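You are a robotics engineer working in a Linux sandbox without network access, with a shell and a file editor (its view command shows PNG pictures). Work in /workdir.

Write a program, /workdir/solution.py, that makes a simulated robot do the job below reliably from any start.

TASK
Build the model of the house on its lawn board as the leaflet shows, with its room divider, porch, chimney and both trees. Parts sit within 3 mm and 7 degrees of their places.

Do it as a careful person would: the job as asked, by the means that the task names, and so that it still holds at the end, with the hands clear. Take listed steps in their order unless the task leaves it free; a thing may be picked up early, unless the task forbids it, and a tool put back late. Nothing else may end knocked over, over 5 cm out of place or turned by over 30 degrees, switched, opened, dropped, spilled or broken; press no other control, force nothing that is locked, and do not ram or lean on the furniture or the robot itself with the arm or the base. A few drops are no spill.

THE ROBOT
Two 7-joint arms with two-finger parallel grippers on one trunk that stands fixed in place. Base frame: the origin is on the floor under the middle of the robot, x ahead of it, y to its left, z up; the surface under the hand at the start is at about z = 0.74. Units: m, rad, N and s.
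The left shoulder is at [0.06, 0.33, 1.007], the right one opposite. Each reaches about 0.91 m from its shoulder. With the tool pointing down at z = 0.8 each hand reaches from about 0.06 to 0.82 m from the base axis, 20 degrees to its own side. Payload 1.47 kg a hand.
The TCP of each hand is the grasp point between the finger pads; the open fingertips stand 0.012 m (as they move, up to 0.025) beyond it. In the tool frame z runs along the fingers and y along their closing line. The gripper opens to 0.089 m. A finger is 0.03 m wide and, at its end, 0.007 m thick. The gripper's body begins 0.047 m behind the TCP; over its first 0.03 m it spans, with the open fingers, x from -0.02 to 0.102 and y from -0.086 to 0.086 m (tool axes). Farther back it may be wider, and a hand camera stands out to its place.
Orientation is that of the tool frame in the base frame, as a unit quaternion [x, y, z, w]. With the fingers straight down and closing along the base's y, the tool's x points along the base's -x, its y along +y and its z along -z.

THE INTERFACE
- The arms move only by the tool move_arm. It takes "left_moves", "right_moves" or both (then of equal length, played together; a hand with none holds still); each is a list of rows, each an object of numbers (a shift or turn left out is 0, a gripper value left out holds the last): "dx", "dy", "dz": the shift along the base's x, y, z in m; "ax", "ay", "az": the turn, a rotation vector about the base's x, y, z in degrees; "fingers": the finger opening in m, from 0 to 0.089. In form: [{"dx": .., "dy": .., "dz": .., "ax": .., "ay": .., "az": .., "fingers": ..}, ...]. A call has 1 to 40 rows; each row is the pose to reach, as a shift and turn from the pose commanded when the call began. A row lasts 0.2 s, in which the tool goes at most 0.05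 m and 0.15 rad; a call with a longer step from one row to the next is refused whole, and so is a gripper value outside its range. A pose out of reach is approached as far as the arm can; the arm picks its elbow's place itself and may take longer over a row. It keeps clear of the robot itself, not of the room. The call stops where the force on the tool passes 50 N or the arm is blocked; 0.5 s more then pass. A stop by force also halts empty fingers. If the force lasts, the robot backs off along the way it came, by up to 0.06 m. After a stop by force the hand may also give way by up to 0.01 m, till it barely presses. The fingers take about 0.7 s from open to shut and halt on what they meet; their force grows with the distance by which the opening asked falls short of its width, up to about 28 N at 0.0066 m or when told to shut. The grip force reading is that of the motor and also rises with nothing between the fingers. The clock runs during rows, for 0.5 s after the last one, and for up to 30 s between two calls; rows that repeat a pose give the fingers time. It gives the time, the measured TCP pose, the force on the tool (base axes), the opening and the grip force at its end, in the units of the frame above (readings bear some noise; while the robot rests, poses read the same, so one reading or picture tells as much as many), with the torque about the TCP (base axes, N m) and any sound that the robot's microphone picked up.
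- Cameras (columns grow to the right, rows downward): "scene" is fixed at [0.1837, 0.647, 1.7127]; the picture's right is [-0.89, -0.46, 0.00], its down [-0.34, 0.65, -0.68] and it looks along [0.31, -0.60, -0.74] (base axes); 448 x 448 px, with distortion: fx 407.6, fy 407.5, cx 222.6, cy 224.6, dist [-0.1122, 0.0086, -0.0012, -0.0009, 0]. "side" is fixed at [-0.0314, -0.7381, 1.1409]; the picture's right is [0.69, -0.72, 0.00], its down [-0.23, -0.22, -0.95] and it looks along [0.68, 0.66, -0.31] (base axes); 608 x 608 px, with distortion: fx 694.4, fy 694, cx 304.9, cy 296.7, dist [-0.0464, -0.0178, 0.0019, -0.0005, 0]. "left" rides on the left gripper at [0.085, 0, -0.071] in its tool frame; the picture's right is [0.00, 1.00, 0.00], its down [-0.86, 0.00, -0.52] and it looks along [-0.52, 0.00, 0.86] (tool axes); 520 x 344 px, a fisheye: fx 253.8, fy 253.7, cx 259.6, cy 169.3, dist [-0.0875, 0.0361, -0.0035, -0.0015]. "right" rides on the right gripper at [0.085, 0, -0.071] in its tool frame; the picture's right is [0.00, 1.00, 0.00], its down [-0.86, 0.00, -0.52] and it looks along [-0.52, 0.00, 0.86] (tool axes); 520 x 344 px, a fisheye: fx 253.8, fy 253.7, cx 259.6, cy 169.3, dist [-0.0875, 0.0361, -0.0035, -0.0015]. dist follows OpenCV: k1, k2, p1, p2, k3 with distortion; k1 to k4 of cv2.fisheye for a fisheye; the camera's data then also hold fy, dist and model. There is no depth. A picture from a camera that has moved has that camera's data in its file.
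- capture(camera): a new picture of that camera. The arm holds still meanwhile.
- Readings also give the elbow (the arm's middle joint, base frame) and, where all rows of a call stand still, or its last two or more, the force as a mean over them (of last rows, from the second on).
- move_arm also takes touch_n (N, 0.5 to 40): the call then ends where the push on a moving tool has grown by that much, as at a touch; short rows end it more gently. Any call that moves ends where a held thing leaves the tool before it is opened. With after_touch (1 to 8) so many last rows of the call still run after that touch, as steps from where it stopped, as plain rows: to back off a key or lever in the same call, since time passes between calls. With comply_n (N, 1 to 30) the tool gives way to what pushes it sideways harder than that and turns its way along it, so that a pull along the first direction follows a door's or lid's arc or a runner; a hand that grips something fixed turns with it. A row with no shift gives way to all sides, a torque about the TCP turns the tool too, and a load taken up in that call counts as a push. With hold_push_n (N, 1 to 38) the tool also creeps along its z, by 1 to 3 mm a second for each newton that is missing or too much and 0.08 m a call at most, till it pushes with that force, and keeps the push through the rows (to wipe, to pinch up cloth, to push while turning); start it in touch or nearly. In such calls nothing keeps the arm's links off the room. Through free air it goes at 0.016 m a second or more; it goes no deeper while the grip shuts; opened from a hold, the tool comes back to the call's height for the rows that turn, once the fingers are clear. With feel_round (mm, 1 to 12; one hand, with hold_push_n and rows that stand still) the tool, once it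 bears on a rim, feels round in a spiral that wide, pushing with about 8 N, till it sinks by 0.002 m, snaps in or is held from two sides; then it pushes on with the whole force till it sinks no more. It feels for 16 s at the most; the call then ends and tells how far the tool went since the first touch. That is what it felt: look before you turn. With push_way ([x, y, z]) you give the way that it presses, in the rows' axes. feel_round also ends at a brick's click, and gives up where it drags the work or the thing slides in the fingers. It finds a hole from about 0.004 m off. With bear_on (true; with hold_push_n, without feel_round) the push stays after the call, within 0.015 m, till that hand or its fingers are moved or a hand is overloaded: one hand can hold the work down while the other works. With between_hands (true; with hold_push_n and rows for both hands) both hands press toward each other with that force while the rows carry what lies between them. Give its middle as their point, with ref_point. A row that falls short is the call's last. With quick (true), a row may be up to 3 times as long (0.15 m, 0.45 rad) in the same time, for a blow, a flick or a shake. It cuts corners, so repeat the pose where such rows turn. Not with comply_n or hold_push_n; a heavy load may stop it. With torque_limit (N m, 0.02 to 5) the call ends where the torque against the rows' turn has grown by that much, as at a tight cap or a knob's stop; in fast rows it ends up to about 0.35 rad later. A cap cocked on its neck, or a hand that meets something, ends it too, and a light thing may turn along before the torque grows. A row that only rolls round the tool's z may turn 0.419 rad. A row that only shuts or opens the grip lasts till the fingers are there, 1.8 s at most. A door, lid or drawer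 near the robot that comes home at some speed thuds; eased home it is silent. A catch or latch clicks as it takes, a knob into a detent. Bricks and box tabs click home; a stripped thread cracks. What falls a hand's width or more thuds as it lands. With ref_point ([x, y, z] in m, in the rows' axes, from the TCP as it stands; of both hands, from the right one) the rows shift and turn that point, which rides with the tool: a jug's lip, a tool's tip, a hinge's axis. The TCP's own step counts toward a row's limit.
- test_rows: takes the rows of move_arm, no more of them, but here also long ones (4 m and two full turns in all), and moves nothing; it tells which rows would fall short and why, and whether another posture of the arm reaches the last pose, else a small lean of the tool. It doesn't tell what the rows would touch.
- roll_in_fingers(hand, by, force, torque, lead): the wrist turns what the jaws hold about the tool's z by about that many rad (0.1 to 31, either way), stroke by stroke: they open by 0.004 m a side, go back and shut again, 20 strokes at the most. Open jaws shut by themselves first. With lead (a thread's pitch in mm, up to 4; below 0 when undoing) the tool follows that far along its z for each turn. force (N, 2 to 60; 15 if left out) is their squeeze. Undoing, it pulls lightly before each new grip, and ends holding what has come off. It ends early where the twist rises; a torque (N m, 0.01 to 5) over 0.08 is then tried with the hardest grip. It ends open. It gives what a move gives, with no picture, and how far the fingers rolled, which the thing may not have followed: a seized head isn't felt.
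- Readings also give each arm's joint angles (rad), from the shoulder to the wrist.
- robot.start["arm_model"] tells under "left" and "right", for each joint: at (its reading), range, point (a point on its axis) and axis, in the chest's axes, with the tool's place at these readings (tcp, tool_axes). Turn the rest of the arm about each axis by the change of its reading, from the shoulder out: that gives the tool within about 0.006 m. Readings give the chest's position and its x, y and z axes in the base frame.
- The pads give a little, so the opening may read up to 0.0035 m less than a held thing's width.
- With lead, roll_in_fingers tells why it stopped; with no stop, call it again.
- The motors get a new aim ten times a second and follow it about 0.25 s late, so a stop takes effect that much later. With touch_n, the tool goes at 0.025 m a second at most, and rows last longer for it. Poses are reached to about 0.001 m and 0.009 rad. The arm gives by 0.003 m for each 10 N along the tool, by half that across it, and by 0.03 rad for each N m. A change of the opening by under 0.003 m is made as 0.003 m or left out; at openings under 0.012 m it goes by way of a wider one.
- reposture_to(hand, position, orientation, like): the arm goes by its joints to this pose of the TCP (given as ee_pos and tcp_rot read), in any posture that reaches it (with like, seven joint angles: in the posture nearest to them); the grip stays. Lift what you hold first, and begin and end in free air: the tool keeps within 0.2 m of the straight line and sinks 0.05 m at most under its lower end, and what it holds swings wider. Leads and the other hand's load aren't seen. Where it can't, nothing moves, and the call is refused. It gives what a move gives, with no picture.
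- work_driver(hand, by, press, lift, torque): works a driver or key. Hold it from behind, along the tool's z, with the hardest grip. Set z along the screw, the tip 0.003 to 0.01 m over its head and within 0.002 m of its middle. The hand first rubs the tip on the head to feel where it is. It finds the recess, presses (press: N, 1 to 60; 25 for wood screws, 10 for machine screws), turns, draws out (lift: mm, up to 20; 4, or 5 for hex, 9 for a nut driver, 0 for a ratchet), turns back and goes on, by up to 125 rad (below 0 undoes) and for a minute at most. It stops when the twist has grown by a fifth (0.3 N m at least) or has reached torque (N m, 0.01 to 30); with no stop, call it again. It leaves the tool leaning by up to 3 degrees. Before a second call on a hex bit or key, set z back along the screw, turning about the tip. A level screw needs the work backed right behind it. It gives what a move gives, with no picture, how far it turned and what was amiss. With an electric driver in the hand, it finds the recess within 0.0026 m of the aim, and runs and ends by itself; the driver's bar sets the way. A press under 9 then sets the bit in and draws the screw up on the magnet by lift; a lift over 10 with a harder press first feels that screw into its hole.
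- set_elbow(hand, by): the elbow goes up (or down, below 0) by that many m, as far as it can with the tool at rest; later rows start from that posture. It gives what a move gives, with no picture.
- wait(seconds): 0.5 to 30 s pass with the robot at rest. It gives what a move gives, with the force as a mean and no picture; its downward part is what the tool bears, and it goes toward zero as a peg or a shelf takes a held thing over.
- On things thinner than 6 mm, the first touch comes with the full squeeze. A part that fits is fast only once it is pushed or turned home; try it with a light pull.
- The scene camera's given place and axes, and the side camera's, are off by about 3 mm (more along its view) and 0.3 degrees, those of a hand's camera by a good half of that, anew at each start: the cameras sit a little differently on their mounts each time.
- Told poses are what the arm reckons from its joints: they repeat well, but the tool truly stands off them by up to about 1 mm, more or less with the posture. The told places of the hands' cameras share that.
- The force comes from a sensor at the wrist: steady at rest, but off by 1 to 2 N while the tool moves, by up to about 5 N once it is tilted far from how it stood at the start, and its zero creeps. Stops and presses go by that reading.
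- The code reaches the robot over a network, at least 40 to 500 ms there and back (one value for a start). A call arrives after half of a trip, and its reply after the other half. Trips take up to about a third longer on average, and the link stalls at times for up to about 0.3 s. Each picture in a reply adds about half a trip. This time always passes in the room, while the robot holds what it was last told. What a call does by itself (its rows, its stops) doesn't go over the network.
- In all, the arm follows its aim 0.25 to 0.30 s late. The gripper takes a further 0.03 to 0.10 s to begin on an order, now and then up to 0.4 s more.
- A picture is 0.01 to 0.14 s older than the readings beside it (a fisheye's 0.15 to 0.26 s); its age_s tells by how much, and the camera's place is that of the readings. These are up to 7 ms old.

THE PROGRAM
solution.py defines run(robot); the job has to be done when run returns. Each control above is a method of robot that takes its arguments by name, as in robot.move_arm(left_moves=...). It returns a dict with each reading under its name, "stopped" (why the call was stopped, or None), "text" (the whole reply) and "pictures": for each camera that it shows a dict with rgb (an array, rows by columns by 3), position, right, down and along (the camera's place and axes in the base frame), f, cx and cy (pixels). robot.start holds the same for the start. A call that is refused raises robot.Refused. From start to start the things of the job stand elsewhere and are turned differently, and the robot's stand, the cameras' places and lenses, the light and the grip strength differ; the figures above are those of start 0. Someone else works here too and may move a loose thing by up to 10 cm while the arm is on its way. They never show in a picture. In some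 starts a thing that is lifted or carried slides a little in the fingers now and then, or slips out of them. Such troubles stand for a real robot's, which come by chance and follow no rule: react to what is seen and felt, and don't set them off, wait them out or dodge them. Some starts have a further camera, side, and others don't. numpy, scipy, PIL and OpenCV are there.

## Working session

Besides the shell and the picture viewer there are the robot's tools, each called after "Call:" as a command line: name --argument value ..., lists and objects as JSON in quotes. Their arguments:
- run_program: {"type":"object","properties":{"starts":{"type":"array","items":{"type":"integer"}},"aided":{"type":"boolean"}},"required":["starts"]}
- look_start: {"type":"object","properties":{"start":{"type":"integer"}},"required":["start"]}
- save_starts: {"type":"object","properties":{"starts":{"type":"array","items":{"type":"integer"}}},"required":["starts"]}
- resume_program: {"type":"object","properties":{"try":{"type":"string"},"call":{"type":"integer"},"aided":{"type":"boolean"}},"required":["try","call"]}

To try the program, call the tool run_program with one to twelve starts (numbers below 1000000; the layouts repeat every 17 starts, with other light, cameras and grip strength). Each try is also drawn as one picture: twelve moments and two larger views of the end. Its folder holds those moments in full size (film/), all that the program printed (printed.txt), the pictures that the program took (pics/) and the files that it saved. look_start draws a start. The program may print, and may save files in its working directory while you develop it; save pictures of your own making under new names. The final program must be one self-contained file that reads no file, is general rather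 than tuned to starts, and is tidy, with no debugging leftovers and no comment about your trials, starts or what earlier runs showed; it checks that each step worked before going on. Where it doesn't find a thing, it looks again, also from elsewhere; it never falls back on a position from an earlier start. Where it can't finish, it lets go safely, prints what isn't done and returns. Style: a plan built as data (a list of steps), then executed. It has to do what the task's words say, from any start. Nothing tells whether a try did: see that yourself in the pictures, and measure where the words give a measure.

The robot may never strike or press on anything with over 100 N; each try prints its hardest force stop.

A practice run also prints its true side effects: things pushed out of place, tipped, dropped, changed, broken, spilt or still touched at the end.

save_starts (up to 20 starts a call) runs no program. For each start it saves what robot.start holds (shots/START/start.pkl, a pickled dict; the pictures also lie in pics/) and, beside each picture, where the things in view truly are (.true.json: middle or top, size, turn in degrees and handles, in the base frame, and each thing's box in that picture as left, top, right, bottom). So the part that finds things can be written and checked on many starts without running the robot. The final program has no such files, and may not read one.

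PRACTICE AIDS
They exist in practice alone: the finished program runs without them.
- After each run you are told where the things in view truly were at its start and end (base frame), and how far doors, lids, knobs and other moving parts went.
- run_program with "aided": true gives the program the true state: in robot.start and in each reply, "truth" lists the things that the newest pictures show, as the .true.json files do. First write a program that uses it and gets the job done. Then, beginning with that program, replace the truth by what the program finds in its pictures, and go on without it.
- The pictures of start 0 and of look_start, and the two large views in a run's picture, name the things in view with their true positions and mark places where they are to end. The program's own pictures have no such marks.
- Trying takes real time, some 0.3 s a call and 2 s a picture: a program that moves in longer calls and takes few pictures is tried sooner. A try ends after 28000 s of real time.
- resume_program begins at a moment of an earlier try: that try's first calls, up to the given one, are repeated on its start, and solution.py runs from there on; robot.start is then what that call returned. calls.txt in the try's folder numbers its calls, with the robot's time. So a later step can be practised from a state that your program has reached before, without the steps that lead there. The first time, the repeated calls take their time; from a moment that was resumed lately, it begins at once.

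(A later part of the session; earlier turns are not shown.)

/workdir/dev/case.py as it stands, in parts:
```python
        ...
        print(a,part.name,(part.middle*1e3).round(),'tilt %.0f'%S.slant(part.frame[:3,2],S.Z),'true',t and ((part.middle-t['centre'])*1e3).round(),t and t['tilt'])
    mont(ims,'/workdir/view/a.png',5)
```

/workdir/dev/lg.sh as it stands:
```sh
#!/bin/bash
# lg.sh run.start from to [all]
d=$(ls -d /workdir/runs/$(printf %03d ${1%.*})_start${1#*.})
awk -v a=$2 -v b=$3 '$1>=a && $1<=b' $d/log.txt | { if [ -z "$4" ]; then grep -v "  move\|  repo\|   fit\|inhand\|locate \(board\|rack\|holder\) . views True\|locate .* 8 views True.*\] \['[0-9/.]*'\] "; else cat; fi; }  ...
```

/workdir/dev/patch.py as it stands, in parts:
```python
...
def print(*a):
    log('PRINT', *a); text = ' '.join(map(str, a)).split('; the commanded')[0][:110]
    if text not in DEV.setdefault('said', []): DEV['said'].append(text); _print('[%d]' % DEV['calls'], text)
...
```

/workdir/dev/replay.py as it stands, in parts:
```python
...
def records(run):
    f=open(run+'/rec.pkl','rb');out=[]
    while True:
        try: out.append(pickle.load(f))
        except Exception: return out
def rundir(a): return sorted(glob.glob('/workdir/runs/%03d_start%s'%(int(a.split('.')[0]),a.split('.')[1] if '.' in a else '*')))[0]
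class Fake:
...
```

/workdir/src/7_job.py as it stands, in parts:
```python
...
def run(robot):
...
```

```bash
cd /workdir; cat src/5_scene.py
```

```text
# ---------------------------------------------------------------------------- the table

LEVEL = np.array([1, 1, 0.3]), np.array([0.15, 0.15, 1])      # how freely a resting thing shifts and turns
# How a part may slide in the fingers: down and across (mm), and round their closing line (degrees).
SLIDES = [(down, across, angle) for down in range(-9, 11) for across in (0, -4, 4) for angle in range(-6, 7, 2)
          if (down >= 0 and not across) or (angle % 4 == 0 and not (across and down % 3))]
# How it may lean in a socket, or roll in the fingers if it is round: degrees about its own axes.
LEANS = [size * about(Z, heading) @ X for size in (3, 6, 9, 13) for heading in range(0, 360, 45)]


class Scene:
    """What is believed to be on the table, kept up to date from pictures."""

    def __init__(self):
        self.table, self.area = 0.74, None      # its height, and the corners of where things may be laid
        self.bounds = np.array([(0.2, -0.7), (0.95, 0.7)])      # and of where they are looked for
        self.stands = {name: Thing(name, SHAPES[name]) for name in ("board", "rack", "holder")}
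        self.parts = [Thing(name, SHAPES[name], place, self.stands[stand])
                      for stand, stock in STOCK.items() for name, place in stock]
        self.parts += [Thing(name, SHAPES[name]) for name in ("roof", "canopy", "maple", "fir")]
        self.everything = [*self.stands.values(), *self.parts]

    @property
    def known(self):
        return [thing for thing in self.everything if (thing.base or thing).local is not None]

    @property
    def loose(self):
        """The things that rest on the table by themselves, found or not."""
        return [thing for thing in self.everything if thing.base is None]

    @property
    def strays(self):
        """The parts that have been seen outside any socket."""
        return [part for part in self.parts if part.base is None and part.local is not None]

    def group(self, root):
        return [root, *(part for part in self.parts if part.base is root)]

    def cloud(self, without=()):
        return np.vstack([apply(thing.frame, thing.shape.cloud) for thing in self.known if thing not in without])

    def around(self, part):
        """The other things that may be under a part or beside it."""
        return [thing for thing in self.known if thing is not part
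                and np.linalg.norm((thing.middle - part.middle)[:2]) < thing.shape.radius + part.shape.radius]

    def settle(self, part, without=()):
        """Lets the model of a part sink, and tip by a few degrees, until it rests on what is under it."""
        for _ in range(3):
            points = apply(part.frame, part.shape.facing(-part.frame[2, :3]))
            centre, heights = apply(part.frame, part.shape.centre), points[:, 2] - self.table
            for thing in set(self.around(part)) - set(without):
                downward = np.tile(-thing.frame[2, :3], (len(points), 1))
                reach = thing.shape.cast(apply(inverse(thing.frame), points + 0.006 * Z), downward)[0]
                heights = np.minimum(heights, reach - 0.006)
            levers = np.c_[np.cross(points - centre, Z)[:, :2], np.ones(len(points))]
            change = linprog(Z, -levers, heights, bounds=[(-0.08, 0.08), (-0.08, 0.08), (-1, 1)]).x
            part.frame = shifted(turned(part.frame, turn(change * [1, 1, 0]), centre), change * Z)

    def dropped(self, part, frame):
        """Where a part would come to rest from some pose."""
        model = Thing(part.name, part.shape, frame)
        for _ in range(3):
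            self.settle(model, [part])
        return model.frame

    def is_propped(self, part):
        """Whether the model of a part touches two things, so that it may be leaning."""
        points = apply(part.frame, part.shape.cloud)
        gaps = [thing.shape.depth(apply(inverse(thing.frame), points)).min() for thing in self.around(part)]
        return np.sum(np.abs([points[:, 2].min() - self.table, *gaps]) < 4.5 * MM) > 1

    def is_socketed(self, part):
        """Whether the model of a part has its foot in a slot or a hole."""
        foot = apply(part.frame, part.shape.hull[part.shape.hull[:, 2] < MM] * [0.7, 0.3, 0])
        for stand in set(self.around(part)) & set(self.stands.values()):
            points = apply(inverse(stand.frame), foot)
            colours = stand.shape.cast(points + 0.02 * Z, np.tile(-Z, (len(points), 1)))[1]
            if part.frame[2, 2] > 0.9 and -0.012 < points[:, 2].min() < -0.003 and COLOUR_NAMES.index("hole") in colours:
                return True
        return False

    def is_likely(self, root):
        """Whether the model of a loose thing lies as it could: steadily, and not within others but for a socket."""
        if root not in self.parts or self.is_socketed(root):
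            return True
        points = apply(root.frame, root.shape.points[:300])
        sunk = sum(np.mean(thing.shape.depth(apply(inverse(thing.frame), points)) < -2 * MM) for thing in self.around(root))
        return sunk < 0.1 and (max(map(root.nearness, root.attitudes())) > 0.97 or self.is_propped(root))

    def measure(self, root, views):
        """Fits a loose thing to the pictures, at rest if they allow it; gives the edge points found and sought."""
        group = self.group(root)
        if root.name in self.stands:
            root.frame = upright(root.frame)
            return sum(fit([Freedom(group, 4 * LEVEL[0], [1, 1, 3] * LEVEL[1])], views, self.known).values())
        counts = fit([Freedom(group, [4, 4, 2], 3)], views, self.known)[root]
        if self.is_socketed(root):
            return counts
        free, needed = root.frame, 0.9 if self.is_propped(root) else 0.7 * (counts[0] > 0.65 * counts[1])
        self.settle(root)
        at_rest = fit([Freedom(group, [4, 4, 0.4], [0.2, 0.2, 3])], views, self.known, reaches=(5, 3, 2, 2))[root]
        if at_rest[0] >= needed * counts[0]:
            return at_rest
        root.frame = free
        return counts

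    def weigh(self, root, views):
        """Measures a loose thing; gives how much speaks for it being there, and the share of its edges found."""
        found, sought = self.measure(root, views)
        edges, colours = found / max(sought, 1), colour_match(self.group(root), views, self.known)[0]
        least_edges, least_colours = (0.35, 0.2) if found > 500 else (0.5, 0.2 if edges > 0.8 else 0.45)
        if sought < 12 or edges < least_edges or colours < least_colours:
            return 0, 0
        return found * edges ** 3 * colours * root.odds(root.middle) * (1 if self.is_likely(root) else 0.3), edges

    @staticmethod
    def slips(part, pivot):
        """Other poses that a held or standing part may have taken, and how much speaks against each."""
        is_held = part.base.name == "tool"
        for lean in LEANS if part.name in ROUND or not is_held else ():
            yield turned(part.frame, about(part.frame[:3, :3] @ lean, 1), pivot), 8 + 0.7 * np.linalg.norm(lean)
        for rise in () if is_held else (2, 4, 6, 8):
            yield shifted(part.frame, rise * MM * Z), 8 + 0.7 * rise
        tool = part.base.frame
        down = unit(-tool[2, :3] * [1, 0, 1])
        for fall, across, angle in SLIDES if is_held else ():
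            slid = shifted(turned(part.grasped, about(Y, angle), apply(inverse(tool), pivot)),
                           (fall * down + across * np.cross(Y, down)) * MM)
            yield tool @ slid, max(0.2 * fall, -0.8 * fall) + 2.5 * abs(across) + (1.2 if fall > 2 else 2.5) * abs(angle)

    def track(self, part, base, views, settled=False, levels=()):
        """Fits a part that is held or stands in a socket, with the stand under it; gives the share of edges found.

        A settled part keeps its pose unless another fits clearly better.  Levels are heights at which it may rest.
        """
        if part.base.name == "tool":
            tool, tilt = part.base.frame, 1.5 if part.name in ROUND else 0.5
            spreads, axes, pivot = ([1, 0.3, 1], [tilt, 1.2, tilt]), tool[:3, :3], apply(tool, 0.012 * Z)
        else:
            spreads, axes, pivot = (1, 2), part.frame[:3, :3], part.frame[:3, 3]
        tight, usual = (Freedom([part], *np.multiply(scale, spreads), axes, pivot) for scale in (0.1, 1))
        others = [Freedom([view], 1.5, 0.3, pivot=view.origin) for view in views[1:]]
        if base:
            others.append(Freedom([each for each in self.group(base) if each is not part], 2 * LEVEL[0], LEVEL[1]))
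        sought = fit([tight, *others], views, self.known, reaches=(6, 4, 2, 2))[part][1]
        margin = 5 + 0.1 * sought if settled else 4

        def worth(trial):
            part.frame, doubt = trial
            rests = any(abs(part.frame[2, 3] - level) < 1.4 * MM for level in levels)
            return support(part, views, self.known) - doubt + rests * (margin + 10)

        slips = [(frame, margin + doubt) for frame, doubt in self.slips(part, pivot) if sought > 15]
        part.frame, jumped = max([(part.frame, 0), *slips], key=worth)
        freedom = usual if jumped or not settled else tight
        found, sought = fit([freedom], views, self.known, reaches=(3, 2, 2))[part]
        return (found + 3) / (sought + 5)

    def confirm(self, part, views, settled=False):
        """Measures a part that should stand in a socket, if it can be seen; forgets its place if it isn't there."""
        if colour_match([part], views, self.known)[1] > 120:
            if self.track(part, part.base, views, settled) < 0.5 or see_through(part, views, self.known) > 0.3:
                part.lose()

    def candidates(self, root, search):
        """Poses in which a loose thing would explain colours that nothing else in the pictures does."""
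        def rests(rotations, heights):
            return np.array([root.resting(rotation, self.table + height * MM) for rotation in rotations for height in heights])

        if root.name in self.stands:
            return search.improve(search.guesses(rests([np.eye(3)], [0])), (12, 12, 0), (0, 0, 12))[:2]
        level = search.improve(search.guesses(rests(root.attitudes(), (0, 0, 10, 20, 20))), (12, 12, 0), (0, 0, 12))
        askew = rests([*root.attitudes() * 20, *Rotation.random(100, search.random).as_matrix()], (0, 10, 20, 40, 60, 80))
        found = [*level[:6], *search.improve(level, (6, 6, 6), (10, 10, 10))[:2],
                 *search.improve(search.guesses(askew), (10, 10, 10), (20, 20, 20), rounds=12)[:3]]
        if root.name == "column":       # when it stands, its sides are as grey as the table
            search = search.above(50 * MM)
            found += list(search.improve(search.guesses(rests([np.eye(3)], (0, 19))), (4, 4, 0), (0, 0, 0))[:5])
        return found if root.last is None else [*found, root.last]

    def locate(self, root, views):
        """Finds a loose thing in these pictures, first of all where it was seen last."""
        before = [] if root.local is None else [root.local]
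        results, search, bounds = [(0, 0, root.local)], None, self.bounds.copy()
        for frame in before or ([] if root.last is None else [root.last]):
            bounds[1, 0] = max(bounds[1, 0], frame[0, 3] + 0.1)

        def consider(frames, trust=1):
            for root.frame in frames:
                worth, share = self.weigh(root, views)
                is_rash = len(views) < 3 and worth < 15 and any(root.error(frame)[0] > 0.015 for frame in before)
                if worth > 0 and not is_rash:
                    results.append((trust * worth, share, root.frame))
            return max(results, key=lambda result: result[0])

        worth, share, frame = consider(before)
        for enough in (0.6, 0.5) if root.name in self.stands else (0.78, 0.85, 0.8):
            if share >= enough:
                break
            root.frame = np.eye(4)
            search = search or Search(self.group(root), views, self.known, bounds)
            worth, share, frame = consider(self.candidates(root, search))
        flips = [turned(np.eye(4), about(X, 180), root.shape.middle + rise * MM * Z) for rise in (0, FOOT / 2)]
        if worth and root.name == "canopy":     # it looks the same either way up
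            frame = frame @ flips[0] if frame[2, 2] < 0 else frame
        elif worth and root.name not in (*self.stands, *ROUND[1:]) and frame[2, 2] < 0.9 + 0.2 * (len(results) > 2):
            worth, share, frame = consider(frame @ flips, 1 if search else 0.7)
        if worth and root.name in ROUND and abs(frame[2, 2]) < 0.9:     # its roll is made such that y is level
            side = unit(np.cross(Z, frame[:3, 2]))
            frame = pose(frame[:3, 3], np.c_[np.cross(side, frame[:3, 2]), side, frame[:3, 2]])
        root.local = frame
        if worth and root.name == "roof":
            self.turn_roof(root, views)
        return worth > 0

    def turn_roof(self, roof, views):
        """Turns the model of the roof so that its chimney hole is on the dark patch."""
        votes = 0
        for view, side in itertools.product(views, (1, -1)):
            points = np.array([(end * (50 + x), side * (28 + y), RIDGE + 5.6 - PITCH * (28 + y))
                               for end in (side, -side) for x in (-4, 0, 4) for y in (-4, 0, 4)])
            points = apply(roof.frame, points * MM)
            if visible(view, points, self.known).all():
                hole, slates = np.split(np.log(view.colours(view.project(points)[None])[0] + 6), 2)
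                votes += side * (min(abs(hole.mean() - slates.mean()), 0.6) - 0.15)
        if votes < -0.2:
            roof.frame = roof.frame @ socket(0, 0, 180, 0)

    def chart(self, views):
        """Notes where things may be laid: among those that are there, and to their sides if the table is bare there."""
        footprint = self.cloud()[:, :2]
        self.area = np.array([footprint.min(axis=0), footprint.max(axis=0)])
        near, far = self.area[:, 0]
        self.bounds = np.array([(self.front_edge(views) + 0.006, self.area[0, 1] - 0.25),
                                (self.stands["board"].middle[0] + 0.15, self.area[1, 1] + 0.25)])     # short of the leaflet
        for end, more in ((0, -0.14), (1, 0.14)):
            strip = np.array([(x, self.area[end, 1] + share * more, self.table)
                              for x in np.linspace(near, (near + far) / 2, 8) for share in (0.3, 0.6, 1)])
            bare = [(view.likeness(view.colours(view.project(strip)[None])[0], np.array(TABLE_COLOUR)) > 0.5)
                    & visible(view, strip, self.known) for view in views]
            self.area[end, 1] += more * (np.any(bare, axis=0).mean() > 0.9)

    def front_edge(self, views):
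        """Where the table ends: at the strongest change of brightness on the near side of the things."""
        xs = self.area[0, 0] - np.arange(0, 0.15, 0.003)
        grid = np.array([[(x, y, self.table) for y in np.linspace(-0.3, 0.3, 40)] for x in xs])
        changes = []
        for view in views:
            shown = view.shows(view.project(grid))
            brightness = np.log(view.colours(view.project(grid)).mean(axis=-1) + 6)
            changes.append(np.sum((brightness[:-2] - brightness[2:]) * (shown[:-2] & shown[2:]), axis=1))
        return xs[1 + np.abs(np.sum(changes, axis=0)).argmax()]

    def review(self, view):
        """Notices loose things that someone has moved, and finds them again if they are in view."""
        for root in self.loose:
            if root.local is not None:
                share, size = colour_match(self.group(root), [view], self.known)
                if share < 0.55 and size > 300:
                    self.locate(root, [view])
```

```bash
cd /workdir/dev; W=220 ./lg.sh 21.127 175 330 | head -90
```

```text
 182 295 grip l 0 w8.1 F [0.0, -0.2, 0.6]
 187 303 grip l 0 w0.0 F [0.2, -0.5, 0.4]
 187 303 PRINT gable: FORCED DROP
 188 304 grip l 0.012 w11.8 F [0.0, -0.4, 0.5]
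 208 335 locate gable 8 views True [581.1 254.4 762.7] tilt 91 true[1.1 0.4 -0.3] t91 NEW [402/0.86, 398/0.86, 400/0.86, ] 27.0s
 215 358 confirm divider size 3048 see 0.01 share 0.94 [-0. 0.1 -0. -0.1 -0. -0. ] true[-1.2 2.7 1.5] t0
 215 358 confirm doorway wall size 2758 see 0.02 share 0.91 [-0.1 0.1 0. 0.1 0. -0.1] true[-1.3 2.1 0.9] t0
 215 358 confirm window wall size 3364 see 0.01 share 0.97 [0. 0. 0. 0.1 0. 0.1] true[-1.1 3.3 0.3] t0
 215 358 HANDOVER gable
 215 358 TAKE gable left tilt 1/45 stretch 0.75/0.56 hold [0. 14.7 -10.5] to [480. 39.2 910.6]
 219 376 locate gable 1 views True [579.9 254.3 763.4] tilt 92 true[-0.1 0.3 0.4] t91 [-1. 0.1 1.5 -1. 0.3 0.2] [134/0.96, ] 0.5s
 221 379 locate gable 1 views True [580. 254.9 763.7] tilt 92 true[-0. 0.9 0.7] t91 [0.4 0.7 0. 0.3 0.1 0.4] [145/0.86, ] 1.2s
 226 387 grip l 0 w0.0 F [-1.8, -0.2, 8.2]
 226 387 PRINT gable: the fingers closed on 0.0 mm
 227 389 grip l 0.012 w11.5 F [-0.6, -0.8, 3.0]
 269 453 locate board 16 views True [580.1 50.3 750.9] tilt 0 true[0.1 0.3 0.9] t0 [1.3 -1.8 -0.1 -0.2 -0.2 -0.2] [5334/0.88] 9.8s
 269 453 locate rack 16 views True [589.8 362.9 749.8] tilt 0 true[-0.2 -0.1 0.8] t0 [-1.3 -0.5 1.5 -0. 0.1 -0.1] [1112/0.87] 1.4s
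 269 453 locate holder 16 views True [453.4 -207.1 749.9] tilt 0 true[0.4 0.9 0.9] t0 [-0.3 1.2 0.8 0. -0.1 0.1] [863/0.85] 1.6s
 269 453 locate roof 16 views True [622. -229. 771.8] tilt 0 true[1. 1. 0.8] t0 [-0.4 1.1 0.6 0. 0.1 0.1] [975/0.89] 1.3s
 269 453 locate canopy 16 views True [428.7 -49.4 745.4] tilt 0 true[0.7 0.6 0.4] t0 [0.1 0.7 0.5 0. -0. -0.2] [683/0.98] 0.6s
 269 453 locate maple 16 views True [481.6 -205.3 782.7] tilt 2 true[0.6 1.7 0.7] t0 [-0.8 2.2 1.3 1.3 0. 0. ] [274/0.95] 0.3s
 269 453 locate fir 16 views True [385.2 68.4 755.4] tilt 101 true[1.2 0.4 0.4] t101 [0.2 0.3 0.6 0. -0. 0.1] [334/0.92] 0.6s
 269 453 locate gable 16 views True [608.3 267.4 760.5] tilt 78 true[-0.7 0.4 0.5] t78 NEW [803/0.88, 31/0.54, 47/0.45, 69/0.51, 10/0.40, 801/0.88, 46/0.45, 796/0.88, 76/0.52, 31/0.54, 20/0.38, ] 43.6s
 276 482 confirm divider size 3066 see 0.02 share 0.92 [-0. 0.1 -0. -0.1 0. -0. ] true[-1.2 0.9 3.2] t0
 276 482 confirm doorway wall size 2789 see 0.01 share 0.94 [-0.1 0.2 0.1 0. 0. -0.1] true[-0.8 0.4 2.7] t0
 276 482 confirm window wall size 3387 see 0.02 share 0.94 [-0. 0. 0.1 0.1 -0. 0.1] true[-0.6 1.1 2.4] t0
 276 482 SLIDE gable
 281 499 locate gable 1 views True [609.4 268.2 760.2] tilt 78 true[0.4 1.2 0.2] t78 [0.9 0.8 -0.5 0.1 0.1 -0.2] [192/0.94, ] 0.7s
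 285 507 PRINT gable: there was no way to take it from where it lay
 286 508 grip l 0.012 w11.8 F [-0.2, 0.2, 0.7]
 307 540 locate gable 8 views True [603.5 274.6 761.9] tilt 77 true[0.5 0.6 0.9] t77 NEW [547/0.91, 40/0.51, 538/0.91, 39/0.51, 556/0.91, 543/0.91, ] 26.2s
 314 563 confirm divider size 3027 see 0.01 share 0.89 [0. 0. -0.1 -0.1 -0. -0. ] true[-0.5 1.7 1. ] t0
 314 563 confirm doorway wall size 2753 see 0.01 share 0.92 [-0. 0.1 -0. 0. 0. -0.1] true[-1. 1.4 0.6] t0
 314 563 confirm window wall size 3356 see 0.03 share 0.94 [0. 0. 0. 0.1 0. 0. ] true[-0.8 2.7 0.2] t0
 314 563 SLIDE gable
 319 578 locate gable 1 views True [602. 275.6 761.9] tilt 77 true[-1. 1.6 0.9] t77 [-1.6 0.9 -0.1 0.1 -0.1 -0.3] [188/0.90, ] 0.7s
 323 586 PRINT gable: there was no way to take it from where it lay
 324 587 grip l 0.012 w11.8 F [-0.4, 0.3, 0.8]
```

```bash
cd /workdir/dev; W=200 ./lg.sh 21.127 219 227 all; W=200 ./lg.sh 21.127 276 286 all;  W=160 ./lg.sh 21.127 330 700 | grep -v confirm; ls ../runs/021_start127/pics | sed -n '30,70p' | tr '\n' ' '
```

```text
 219 376 locate gable 1 views True [579.9 254.3 763.4] tilt 92 true[-0.1 0.3 0.4] t91 [-1. 0.1 1.5 -1. 0.3 0.2] [134/0.96, ] 0.5s
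 220 379 move l by [0.2 0.1 -176.2] err [0.2 0.2 -0.5 -0. -0. 0.4] F [0.3, 0.0, 0.5] w88.8 
 221 379 locate gable 1 views True [580. 254.9 763.7] tilt 92 true[-0. 0.9 0.7] t91 [0.4 0.7 0. 0.3 0.1 0.4] [145/0.86, ] 1.2s
 223 381 move l by [-0.6 0.9 -8. ] err [0.1 -0.3 0.2 0.1 0.3 -0.2] F [-0.2, -0.3, 0.7] w88.8 
 224 383 move l by [-0.3 -1. -35.1] err [-0.3 -0.1 -0.3 0. -0.2 -0.2] F [0.0, -0.1, 0.7] w88.8 5
 225 385 move l by [-2.5 4.9 -0.2] err [0.3 -0. 0.5 -0.1 -0.2 0. ] F [0.1, -0.4, 0.8] w88.8 4
 226 387 grip l 0 w0.0 F [-1.8, -0.2, 8.2]
 226 387 PRINT gable: the fingers closed on 0.0 mm
 227 389 grip l 0.012 w11.5 F [-0.6, -0.8, 3.0]
 276 482 locate board 2 views True [578.8 50.7 753.3] tilt 0 true[-1.2 0.7 3.3] t0 [-1.3 0.3 2.4 -0. 0. -0.2] [1064/0.93] 1.3s
 276 482 fit [272, 276] divider [-0. 0.1 0. -0.1 0. -0. ] [126 136] c0.74 true[-1.2 0.8 3.2] t0 | cam [1. -1.2 0.7 -0. 0.1 0. ] | board [0.4 -0.5 -0.1 -0. -0. 0.1] [1554 1658] c0.82 true[-0.7 0.2 3.2]
 276 482 confirm divider size 3066 see 0.02 share 0.92 [-0. 0.1 -0. -0.1 0. -0. ] true[-1.2 0.9 3.2] t0
 276 482 fit [272, 276] doorway wall [-0.1 0.2 0.1 0. 0.1 -0. ] [321 346] c0.75 true[-0.8 0.4 2.8] t0 | cam [0.2 -0.3 0.3 -0.1 0. 0. ] | board [0.1 -0.3 -0.2 -0. 0. 0. ] [1277 1366] c0.82 true[-0.6 -0
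 276 482 confirm doorway wall size 2789 see 0.01 share 0.94 [-0.1 0.2 0.1 0. 0. -0.1] true[-0.8 0.4 2.7] t0
 276 482 fit [272, 276] window wall [-0. 0.1 0.1 0.1 -0. 0.1] [270 285] c0.87 true[-0.6 1.1 2.4] t0 | cam [0.3 -0. 0. -0. 0. 0. ] | board [0. 0. -0.1 -0. -0. 0. ] [1372 1468] c0.81 true[-0.6 -0.1 2.9]
 276 482 confirm window wall size 3387 see 0.02 share 0.94 [-0. 0. 0.1 0.1 -0. 0.1] true[-0.6 1.1 2.4] t0
 276 482 SLIDE gable
 277 489 move r by [0. 0. 24.8] err [0.7 -0.4 0.5 0.1 -0.1 -0. ] F [0.3, 0.2, -0.5] w88.8 
 278 491 repo r [300. -500. 1019.8] err [-0.4 -0.2 0.3 0. 0.2 -0.1] like [-0.9 -0.5 0. 2.3 0.4 1.5 0.9] got [-0.9 -0.5 0. 2.3 0.4 1.5 0.9]
 279 496 repo l [642.8 222.7 999.8] err [0.7 -0.1 -0.4 -0. 0. 0.1] like [0.2 0.4 0. 1.4 0. 1.3 -2.3] got [0.1 0.4 0.1 1.4 -0. 1.3 -2.3]
 280 499 move l by [-0.7 0.1 -169. ] err [-0.6 0.7 0.6 -0. 0. 0.1] F [-0.3, 0.1, 0.9] w0.0 
 281 499 locate gable 1 views True [609.4 268.2 760.2] tilt 78 true[0.4 1.2 0.2] t78 [0.9 0.8 -0.5 0.1 0.1 -0.2] [192/0.94, ] 0.7s
 282 502 move l by [0.5 -0.7 -45.9] err [-0.5 0.1 -0.7 -0. 0. 0.1] F [-0.2, 0.0, 1.0] w0.0 5
 283 504 move l by [-22.4 28.2 0. ] err [1. -1.1 2. 0. -0.4 -0.1] F [0.3, -1.7, 3.5] w0.0 4
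 284 506 move l by [1.9 -2.3 -0. ] err [-1. 1.8 0. 0. 0.3 0.1] F [-2.1, 0.4, 5.0] w0.0 
 285 507 move l by [-0. 0.1 45. ] err [0.5 -0.9 -1.3 0. 0. 0. ] F [-0.3, 0.1, 0.6] w0.0 
 285 507 PRINT gable: there was no way to take it from where it lay
 286 508 grip l 0.012 w11.8 F [-0.2, 0.2, 0.7]
 345 619 locate gable 8 views True [604. 279.1 762.1] tilt 77 true[1. 0.1 -0.9] t76 NEW [498/0.88, 512/0.89, 515/0.89, 528/0.88, 528/0.88, ] 26.9s
 352 640 SLIDE gable
 357 656 locate gable 1 views True [603.8 280.3 763.1] tilt 76 true[0.8 1.3 0.1] t76 [-0.3 1.2 0.7 0.3 -0. -0. ] [229/0.92, ] 1.2s
 361 664 PRINT gable: there was no way to take it from where it lay
 362 665 grip l 0.012 w11.8 F [-0.4, -0.1, 0.9]
 383 694 locate gable 8 views True [613.3 259.8 758.1] tilt 77 true[0.3 -0.2 0.1] t77 NEW [509/0.90, 48/0.52, 34/0.50, 505/0.90, 45/0.51, 505/0.90, ] 21.1s
 390 716 SLIDE gable
 395 730 locate gable 1 views True [612.7 261.8 758.2] tilt 77 true[-0.3 1.8 0.2] t77 [-0.3 2. -0.1 0.3 0. 0.3] [311/0.95, ] 1.4s
 399 738 PRINT gable: there was no way to take it from where it lay
 400 739 grip l 0.012 w11.8 F [-0.7, 0.2, 1.1]
 421 769 locate gable 8 views True [598.2 259. 757.3] tilt 77 true[0.2 -0. -0.7] t77 NEW [504/0.91, 498/0.90, 475/0.89, 493/0.89, 499/0.90, ] 24.3s
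 428 791 SLIDE gable
 433 806 locate gable 1 views True [596.8 261. 757.5] tilt 77 true[-1.2 2. -0.5] t77 [-1.2 2.1 -0.1 0.3 -0. 0.2] [278/0.95, ] 0.9s
 437 813 PRINT gable: there was no way to take it from where it lay
 438 814 grip l 0.012 w11.8 F [-0.6, 0.0, 1.3]
 459 847 locate gable 8 views True [598.8 259.6 757.8] tilt 77 true[-0.2 0.6 -0.2] t77 NEW [521/0.91, 521/0.91, 519/0.91, 517/0.91, ] 22.0s
 466 868 SLIDE gable
 471 882 locate gable 1 views True [598.7 261.7 758.2] tilt 77 true[-0.3 2.7 0.2] t77 [0. 2.2 -0.1 0.5 0.1 0.2] [263/0.95, ] 0.3s
 475 890 PRINT gable: there was no way to take it from where it lay
 476 891 grip l 0.012 w11.8 F [-0.8, 0.0, 1.1]
 497 920 locate gable 8 views True [625.3 255.3 756.1] tilt 78 true[1.3 1.3 -0.9] t77 NEW [38/0.50, 38/0.51, 412/0.88, 410/0.88, ] 27.3s
 504 944 SLIDE gable
 509 958 locate gable 1 views True [624.2 256.7 756.8] tilt 77 true[0.2 2.7 -0.2] t77 [-0.7 1.4 0.4 0.4 0. 0.5] [235/0.96, ] 1.4s
 513 965 PRINT gable: there was no way to take it from where it lay
 514 967 grip l 0.012 w11.8 F [-0.9, -0.3, 1.3]
 535 998 locate gable 8 views True [601. 255.9 757. ] tilt 77 true[-0. -0.1 0. ] t77 NEW [433/0.90, 7/0.52, 432/0.90, 54/0.54, 431/0.90, 430/0.90, 427/0.89, ] 2
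 542 1019 SLIDE gable
 547 1035 locate gable 1 views True [601.4 256.9 757.2] tilt 76 true[0.4 0.9 0.2] t77 [0.7 1.1 0.1 0.1 -0.1 0.2] [211/0.95, ] 0.6s
 551 1042 PRINT gable: there was no way to take it from where it lay
 552 1043 grip l 0.012 w11.8 F [-0.8, -0.1, 1.4]
 573 1075 locate gable 8 views True [601.3 256.1 756.8] tilt 77 true[0.3 0.1 -0.2] t77 NEW [65/0.56, 60/0.55, 466/0.89, 482/0.91, ] 17.1s
 580 1097 SLIDE gable
 585 1112 locate gable 1 views True [600. 257.8 757.1] tilt 76 true[-1. 1.8 0.1] t77 [-0.9 1.8 0. 0.3 0.1 0.4] [207/0.95, ] 0.3s
 587 1117 text move_arm stopped in row 6 (left hand): the force on the tool changed by as much as was asked; the commanded pose now lies on the rows line, as fa
 589 1119 PRINT gable: there was no way to take it from where it lay
 590 1120 grip l 0.012 w11.8 F [-0.8, -0.2, 1.7]
 611 1152 locate gable 8 views True [602. 256.6 756.5] tilt 77 true[1. 0.6 -0.5] t76 NEW [59/0.55, 60/0.55, 514/0.92, ] 10.7s
 618 1174 SLIDE gable
 623 1187 locate gable 1 views True [600. 257.7 756.8] tilt 76 true[-1. 1.7 -0.2] t76 [-1.7 1.1 0.1 0.2 0.1 0.3] [209/0.90, ] 1.0s
 625 1192 text move_arm stopped in row 7 (left hand): the force on the tool changed by as much as was asked; the commanded pose now lies on the rows line, as fa
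 627 1194 PRINT gable: there was no way to take it from where it lay
 627 1194 PRINT GAVE UP the gable could not be done
 627 1194 END real 1639 cpu 269
043_left.png 044_right.json 044_right.png 051_left.json 051_left.png 052_right.json 052_right.png 060_left.json 060_left.png 061_right.json 061_right.png 064_left.json 064_left.png 065_right.json 065_right.png 072_right.json 072_right.png 074_right.json 074_right.png 085_right.json 085_right.png 086_left.json 086_left.png 093_right.json 093_right.png 094_left.json 094_left.png 101_right.json 101_right.png 102_left.json 102_left.png 105_right.json 105_right.png 106_left.json 106_left.png 112_left.json 112_left.png 114_left.json 114_left.png 125_left.json 125_left.png 
```

```bash
cd /workdir/dev; cat > mont2.py <<'EOF'
import sys,glob,cv2,numpy as np
# mont2.py run.start call call ... : montage of the pictures with these call numbers
r,s=sys.argv[1].split('.');d=glob.glob('/workdir/runs/%03d_start%s'%(int(r),s))[0]
ims=[]
for c in sys.argv[2:]:
    f=sorted(glob.glob(d+'/pics/%03d_*.png'%int(c)))
    if not f: print('no',c); continue
    im=cv2.imread(f[0]);cv2.putText(im,c,(5,20),0,0.7,(0,0,255),2);ims.append(im)
while len(ims)%2: ims.append(ims[0]*0)
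out=np.vstack([np.hstack(ims[i:i+2]) for i in range(0,len(ims),2)])
cv2.imwrite('/workdir/view/a.png',out)
EOF
ls ../runs/021_start127/pics/*.png | sed 's/.*\///' | tr '\n' ' ' | cut -c1-1500; python3 mont2.py 21.127 219 221 281 623
```

```text
000_left.png 000_right.png 000_scene.png 000_side.png 005_left.png 007_left.png 010_left.png 012_left.png 018_right.png 020_right.png 022_right.png 025_right.png 029_left.png 031_left.png 043_left.png 044_right.png 051_left.png 052_right.png 060_left.png 061_right.png 064_left.png 065_right.png 072_right.png 074_right.png 085_right.png 086_left.png 093_right.png 094_left.png 101_right.png 102_left.png 105_right.png 106_left.png 112_left.png 114_left.png 125_left.png 126_right.png 133_left.png 134_right.png 140_left.png 141_right.png 145_left.png 146_right.png 151_left.png 152_right.png 156_left.png 157_right.png 162_left.png 165_left.png 175_left.png 176_right.png 179_left.png 180_right.png 187_left.png 188_right.png 195_left.png 196_right.png 199_left.png 200_right.png 206_left.png 208_left.png 223_left.png 225_left.png 227_left.png 229_left.png 234_right.png 236_right.png 238_right.png 240_right.png 244_left.png 248_right.png 253_left.png 255_left.png 268_left.png 270_left.png 272_left.png 274_left.png 279_right.png 281_right.png 283_right.png 285_right.png 289_left.png 291_left.png 294_left.png 296_left.png 300_right.png 302_right.png 304_right.png 306_right.png 310_left.png 314_right.png 319_left.png 330_left.png 332_left.png 334_left.png 336_left.png 341_right.png 343_right.png 345_right.png 347_right.png 350_left.png 355_right.png 360_left.png 371_left.png 373_left.png 375_left.png 377_left.png 381_right.png 383_right.png 385_right.png 387_right.png 391_left.png 395_rig
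no 219
no 221
```

View /workdir/view/a.png

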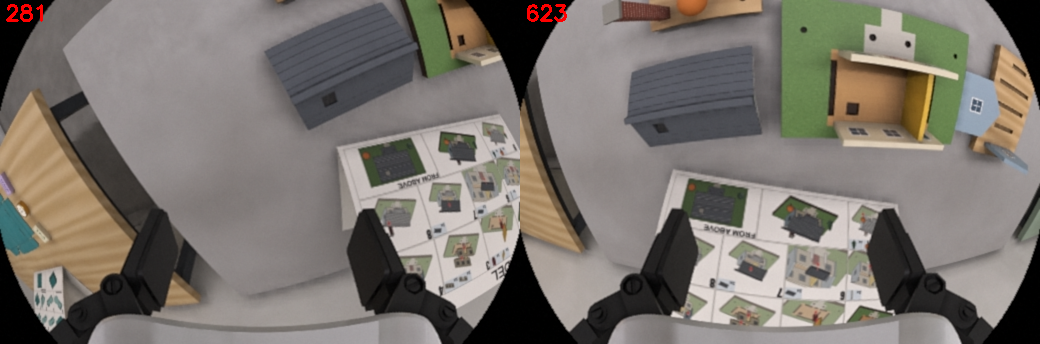

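```bash
cd /workdir/dev; cat replay.py | head -50; cat fx.py; cat pl.py; cat tr.py
```

```text
# replay.py RUN [show=call,call] [own=1] [upto=call]: replays a try offline; overlays of the fits at those calls go to view/a.png
import build,sys,pickle,glob,cv2,numpy as np,types,os,re
from mont import mont
class Refused(Exception): pass
class End(BaseException): pass
def records(run):
    f=open(run+'/rec.pkl','rb');out=[]
    while True:
        try: out.append(pickle.load(f))
        except Exception: return out
def rundir(a): return sorted(glob.glob('/workdir/runs/%03d_start%s'%(int(a.split('.')[0]),a.split('.')[1] if '.' in a else '*')))[0]
class Fake:
    def __init__(s,run,upto=10**9):
        s.fake=1;s.logfile='/tmp/replay.txt';s.Refused=Refused;s.run=run;s.rec=records(run);s.k=0;s.upto=upto
        s.pics=sorted(p for p in glob.glob(run+'/pics/*.png') if not os.path.basename(p).startswith('000_'));s.pics.sort(key=lambda p:int(os.path.basename(p).split('_')[0]))
        n=sum(r[0]=='capture' for r in s.rec);s.pics=s.pics[len(s.pics)-n:];s.start=s.rec[0][2]
        for c,p in s.start['pictures'].items():
            im=cv2.imread(f'{run}/pics/000_{c}.png');p['rgb']=np.zeros((2,2,3)) if im is None else im[...,::-1]
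    def __getattr__(s,name):
        def call(**k):
            while True:
                s.k+=1
                if s.k>=len(s.rec) or s.S.DEV['calls']>s.upto: raise End()
                n,_,rep=s.rec[s.k]
                if n==name: break
                if n=='capture' and name=='move_arm':
                    s.k-=1;s.S.DEV['calls']-=1;return s.last
                if n=='capture': print('diverged at',s.S.DEV['calls'],name,n);raise End()
                s.S.DEV['calls']+=1
            if 'refused' in rep: raise Refused(rep['refused'])
            if name=='capture': rep['pictures'][k['camera']]['rgb']=cv2.imread(s.pics.pop(0))[...,::-1]
            elif name!='test_rows': s.last=rep
            return rep
        return call
def draw(S,v,group,things,focus,size=520,reach=3,pad=25):
    im=np.clip(255*(v.image[...,::-1]/255)**.7,0,255).astype(np.uint8);pts=[]
    for t in group:
        P,W,o,w,d=S.find_edges(v,t,[*group,*things],reach)
        if len(P): pts.append((v.project(P),w))
    a=v.project(S.apply(focus.frame,focus.shape.hull));lo=np.clip(a.min(0)-pad,0,[480,300]).astype(int);hi=np.maximum(np.minimum(a.max(0)+pad,[520,344]).astype(int),lo+40)
    im=im[lo[1]:hi[1],lo[0]:hi[0]];sc=size/max(im.shape[:2]);im=cv2.resize(im,None,fx=sc,fy=sc,interpolation=cv2.INTER_CUBIC)
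    for a,w in pts:
        for p,k in zip(a,w): cv2.circle(im,tuple(np.round(((p-lo+.5)*sc-.5)*16).astype(int)),14,(0,255,255) if k>.15 else (255,0,255),-1,cv2.LINE_AA,4)
    im=im[::-1,::-1].copy();cv2.putText(im,'%d %s'%(v.call,focus.name),(3,14),0,.5,(0,0,255),1);return im
def load(run,own=False):
    old=open(run+'/solution.py').read()
    src=old if own else build.source(9,['/workdir/dev/patch.py'])+'\n'+'\n'.join(re.findall(r'^(?:LAST|RESUME|DROP|CAP)=.*$',old,re.M))
    open('/tmp/replay_src.py','w').write(src);S=types.ModuleType('sol');sys.modules['sol']=S;exec(compile(src,'/tmp/replay_src.py','exec'),S.__dict__);return S
def play(run,own=False,upto=10**9,hook=None):
    S=load(run,own);r=Fake(run,upto);r.S=S;S.DEV['sightfile']=os.environ.get('SIGHTS','/tmp/sights.pkl')
# fx.py run.start:call:name ... : re-runs recorded locates; picture in view/a.png
import pickle,glob,os,sys,cv2,numpy as np,replay,functools,time
import finds
from finds import S,err,crop,mont
@functools.lru_cache(4)
def index(run):
    d=replay.rundir(run);R=replay.records(d);caps=[k for k,r in enumerate(R) if r[0]=='capture']
    pics=sorted((p for p in glob.glob(d+'/pics/*.png') if not os.path.basename(p).startswith('000_')),key=lambda p:int(os.path.basename(p).split('_')[0]))[-len(caps):]
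    f=open(d+'/finds.pkl','rb') if os.path.exists(d+'/finds.pkl') else None;recs=[]
    while True:
        try: recs.append(pickle.load(f))
        except Exception: break
    return dict(zip(caps,pics)),recs
NAMES=[t.name for t in S.Scene().everything]
def get(run,r):
    pics=index(run)[0];r=dict(r,views=[dict(v,image=cv2.imread(pics[v['call']])[...,::-1]) for v in r['views']])
    f='/tmp/fx_%d.pkl'%os.getpid();pickle.dump(r,open(f,'wb'));return finds.load(f)
def load(a,k=0):
    run,call,name=a.split(':')[:3];k=int((a.split(':')+[0])[3])
    return get(run,[r for r in index(run)[1] if r['views'][-1]['call']==int(call) and NAMES[r['part']].startswith(name)][k])
if __name__=='__main__':
    ims=[]
    for n in sys.argv[1:]:
        r,sc,part,views,truth=load(n);W=[];m=sc.measure
        def measure(root,views):
            x=m(root,views);e=err(root,root.frame,truth);W.append('%d/%d c%.2f%s(%.0f,%.0f)'%(*x,S.colour_match(sc.group(root),views,sc.known)[0],'p' if root.name not in sc.stands and sc.is_propped(root) else '',*e));return x
        sc.measure=measure;ok=sc.locate(part,views);print(n,' '.join(W),'=>',ok and np.round(err(part,part.local,truth)),{(tuple(np.round(t['centre'],3).tolist()),t['tilt']) for t in truth})
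        if not ok: part.local=None;ims.append(crop(part,views,np.array(truth[0]['centre']),n,300));continue
        c=part.middle;v=min(views,key=lambda v:np.linalg.norm(c-v.origin)*(1+np.linalg.norm(v.project(c)-v.centre)/200))
        ims.append(replay.draw(S,v,[part],sc.known,part,300,pad=20))
    mont(ims,'/workdir/view/a.png',5)
# planner-only dry run on saved cases: python3 pl.py k/n pattern | cases...
import sys,time,numpy as np,traceback
from case import load,listing,S,desc
def dry(a,verbose=False):
    job,part,goal,c=load(a);out=[];sc=job.scene
    sc.bounds=c['state'].get('bounds',np.array([sc.area[0]-[.05,.2],sc.area[1]+[.1,.2]]))
    def take(p,plan): job.plan=plan;job.planner.tried.append((p,plan.hand,plan.hold))
    def lay(hand,p,g): out.append('LAY %s %s tilt%.0f'%(p.name,desc(job.plan),S.slant(g[:3,2],S.Z)));p.base=None;p.frame=g
    def bring(p,plan,base,seat): out.append('BRING %s %s'%(p.name,desc(plan)));p.base=base;p.frame=plan.goal
    def slide(p):
        for way,run,st in job.planner.slides(p):
            out.append('%s %s z%.0f'%('PUSH' if run else 'RUB',(way*1e3).round()[:2],(st[1][2,3]-.025-sc.table)*1e3));p.frame=sc.dropped(p,S.shifted(p.frame,way-.004*S.unit(way)));return
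        out.append('NOSLIDE');raise StopIteration
    def hand_over(p,plan,g):
        out.append('HAND '+desc(plan));return job.planner.takeover(p,plan.hand,plan.pinch,plan.goal,plan.hold,[g])
    job.take,job.lay_down,job.bring,job.slide,job.hand_over,job.carry=take,lay,bring,slide,hand_over,lambda *a:None
    t=time.time()
    for k in range(3):
        try:
            job.bring(part,job.choose(part,goal),job.board,None);break
        except S.Trouble as e:
            if 'no way' not in str(e): out.append('T:%s'%e)
        except StopIteration: break
    return part,out,time.time()-t
if __name__=='__main__':
    if '/' in sys.argv[1]:
        k,n=map(int,sys.argv[1].split('/'));cases=listing(sys.argv[2:])[k::n]
    else: cases=sys.argv[1:]
    for a in cases:
        try:
            part,out,t=dry(a)
            if len(out)>1 or t>3 or not out[0].startswith('BRING') or '/' not in sys.argv[1]: print(a,part.name,'%.0fs'%t,' | '.join(out),flush=True)
        except Exception: print(a,traceback.format_exc(),flush=True)
# tr.py run name from to : changes of the true pose (relative to the board) of things with that name
import sys,replay,numpy as np
R=replay.records(replay.rundir(sys.argv[1]));names=sys.argv[2].split(',');a,b=map(int,sys.argv[3:5]);last={};board=None
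for k,(n,_,rep) in enumerate(R[:b]):
    T=rep.get('truth') or []
    for t in T:
        if t['name']=='lawn board': board=np.array(t['centre'])
    if k<a or n!='capture' or board is None: continue
    for name in names:
        c=sorted((tuple(np.round((np.array(t['centre'])-board)*1e3).astype(int).tolist())+(t['tilt'],) for t in T if name in t['name']),key=lambda x:x[1])
        o=last.get(name)
        if c and (o is None or any(min(np.abs(np.subtract(x,y)).max() for y in o)>1 for x in c)): print(k,name,c);last[name]=c+[y for y in (o or []) if len(c)<len(o) and min(abs(y[1]-x[1]) for x in c)>20]
```

```bash
cd /workdir/dev; cat > mont2.py <<'EOF'
import sys,glob,cv2,numpy as np,os,replay
# mont2.py run.start call call ... : montage of the pictures at these calls (or the nearest before)
def index(run):
    d=replay.rundir(run);R=replay.records(d);caps=[k for k,r in enumerate(R) if r[0]=='capture']
    pics=sorted((p for p in glob.glob(d+'/pics/*.png') if not os.path.basename(p).startswith('000_')),key=lambda p:int(os.path.basename(p).split('_')[0]))[-len(caps):]
    return dict(zip(caps,pics))
ix=index(sys.argv[1]);ims=[]
for c in sys.argv[2:]:
    k=max(k for k in ix if k<=int(c))
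    im=cv2.imread(ix[k])[::-1,::-1].copy();im=np.clip(255*(im/255)**.8,0,255).astype(np.uint8);cv2.putText(im,str(k),(5,20),0,0.7,(0,0,255),2);ims.append(im)
while len(ims)%2: ims.append(ims[0]*0)
cv2.imwrite('/workdir/view/a.png',np.vstack([np.hstack(ims[i:i+2]) for i in range(0,len(ims),2)]))
EOF
python3 mont2.py 21.127 219 221 281 623; python3 tr.py 21.127 gable,'wall holder' 180 300; cat ../src/2_models.py | sed -n 120,224p
```

```text
192 gable [(0, 204, 13, 91), (98, 303, 56, 0)]
192 wall holder [(10, 313, -1, 0)]
233 gable [(29, 217, 10, 78), (98, 303, 56, 0)]
291 gable [(23, 224, 11, 77), (98, 303, 56, 0)]

SHAPES = make_shapes()
ROUND = ("column", "maple", "fir")
TURNS_ALIKE = {"roof": 1, "chimney": 4, **dict.fromkeys(ROUND, 24)}

# The ways in which a part can lie on a level surface: turns away from upright.
LYING = {"gable": [(X, 90), (Y, 90), (Y, 147)], "column": [(Y, 90)], "chimney": [(Y, 89)],
         "canopy": [(Y, 90), (X, 90)], "fir": [(Y, 101), (Y, 64)], "maple": [(Y, 70)],
         "roof": [(X, 145), (X, -145), (X, 180)]}


def socket(x, y, degrees=0, z=-FOOT):
    """The pose of a part on a board or stand, from millimetres."""
    return pose(np.array([x, y, z]) * MM, about(Z, degrees))


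STOCK = {
    "rack": [("divider", socket(0, -88)), ("doorway wall", socket(0, -44)), ("window wall", socket(0, 0)),
             ("gable", socket(0, 44)), ("gable", socket(0, 88))],
    "holder": [("door", socket(-56, -28)), ("column", socket(0, -28)), ("column", socket(56, -28)),
               ("chimney", socket(56, 28))],
}
TREE_SOCKETS = [socket(-56, 28), socket(0, 28)]


class Thing:
    """Something on the table and where it is believed to be; it moves with its base, if it has one."""

    def __init__(self, name, shape, local=None, base=None):
        self.name, self.shape, self.local, self.base = name, shape, local, base
        self.grasped = None     # its pose in the fingers when they took it
        self.last, self.misses = None, []       # where it went astray, and where it was sought in vain since

    @property
    def frame(self):
        return self.local if self.base is None else self.base.frame @ self.local

    @frame.setter
    def frame(self, frame):
        self.local = frame if self.base is None else inverse(self.base.frame) @ frame

    @property
    def middle(self):
        return apply(self.frame, self.shape.middle)

    @property
    def stance(self):
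        """Its pose once the fingers have it: they set a flat part upright that leans in its slot."""
        in_slot = self.base is not None and self.base.name != "tool" and self.name not in ROUND
        return upright(self.frame) if in_slot else self.frame

    def attach(self, base):
        frame, self.base = self.frame, base
        self.frame = frame

    def lose(self):
        """Forgets where it is, except that it won't be far."""
        self.last, self.misses = self.frame, []
        self.base = self.local = None

    def doubt(self):
        """Forgets where it is, as it may never have been there."""
        self.misses.append(self.middle)
        self.base = self.local = None

    def odds(self, points):
        """How likely it is to have its middle at these points, from 0 to 1."""
        far = 0 if self.last is None else np.linalg.norm(points[..., :2] - self.last[:2, 3], axis=-1) / 0.2
        missed = sum(np.linalg.norm(points - miss, axis=-1) < 0.03 for miss in self.misses)
        return 0.4 ** missed / (1 + far ** 2)

    def symmetries(self):
        count = TURNS_ALIKE.get(self.name, 2)
        return np.array([pose(rotation=about(Z, 360 * k / count)) for k in range(count)])

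    def attitudes(self):
        """The rotations in which it can rest on the table."""
        return [np.eye(3), *(about(*way) for way in LYING.get(self.name, [(X, 90), (Y, 90), (X, 180)]))]

    def nearness(self, attitude):
        """The cosine of the angle by which it would have to tip to get into an attitude."""
        return np.max(self.symmetries()[:, :3, :3] @ self.frame[2, :3] @ attitude[2])

    def resting(self, rotation, level):
        """The pose over the origin in which it touches a level surface."""
        return pose((0, 0, level - (self.shape.hull @ rotation[2]).min()), rotation)

    def sits(self, base, place):
        """Whether it is in some place on a base; if so, it is from now on taken to be exactly there."""
        if self.local is None or np.any(np.greater(self.error(base.frame @ place), (2.7 * MM, 5))):
            return False
        self.base, self.local = base, place
        return True

    def is_under(self, others):
        """Whether one of some other things keeps it from being lifted."""
        return any(touches(self.shape, shifted(self.frame, Z * lift * MM), apply(other.frame, other.shape.cloud), -MM)
                   for other in others for lift in (8, 16, 24, 32))

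    def error(self, goal):
        """Distance and angle from a pose, allowing for its symmetry."""
        distance = np.linalg.norm(self.middle - apply(goal, self.shape.middle))
        if self.name in ROUND:
            return distance, slant(self.frame[:3, 2], goal[:3, 2])
        return distance, min(gap(self.frame, goal @ symmetry)[1] for symmetry in self.symmetries())
```

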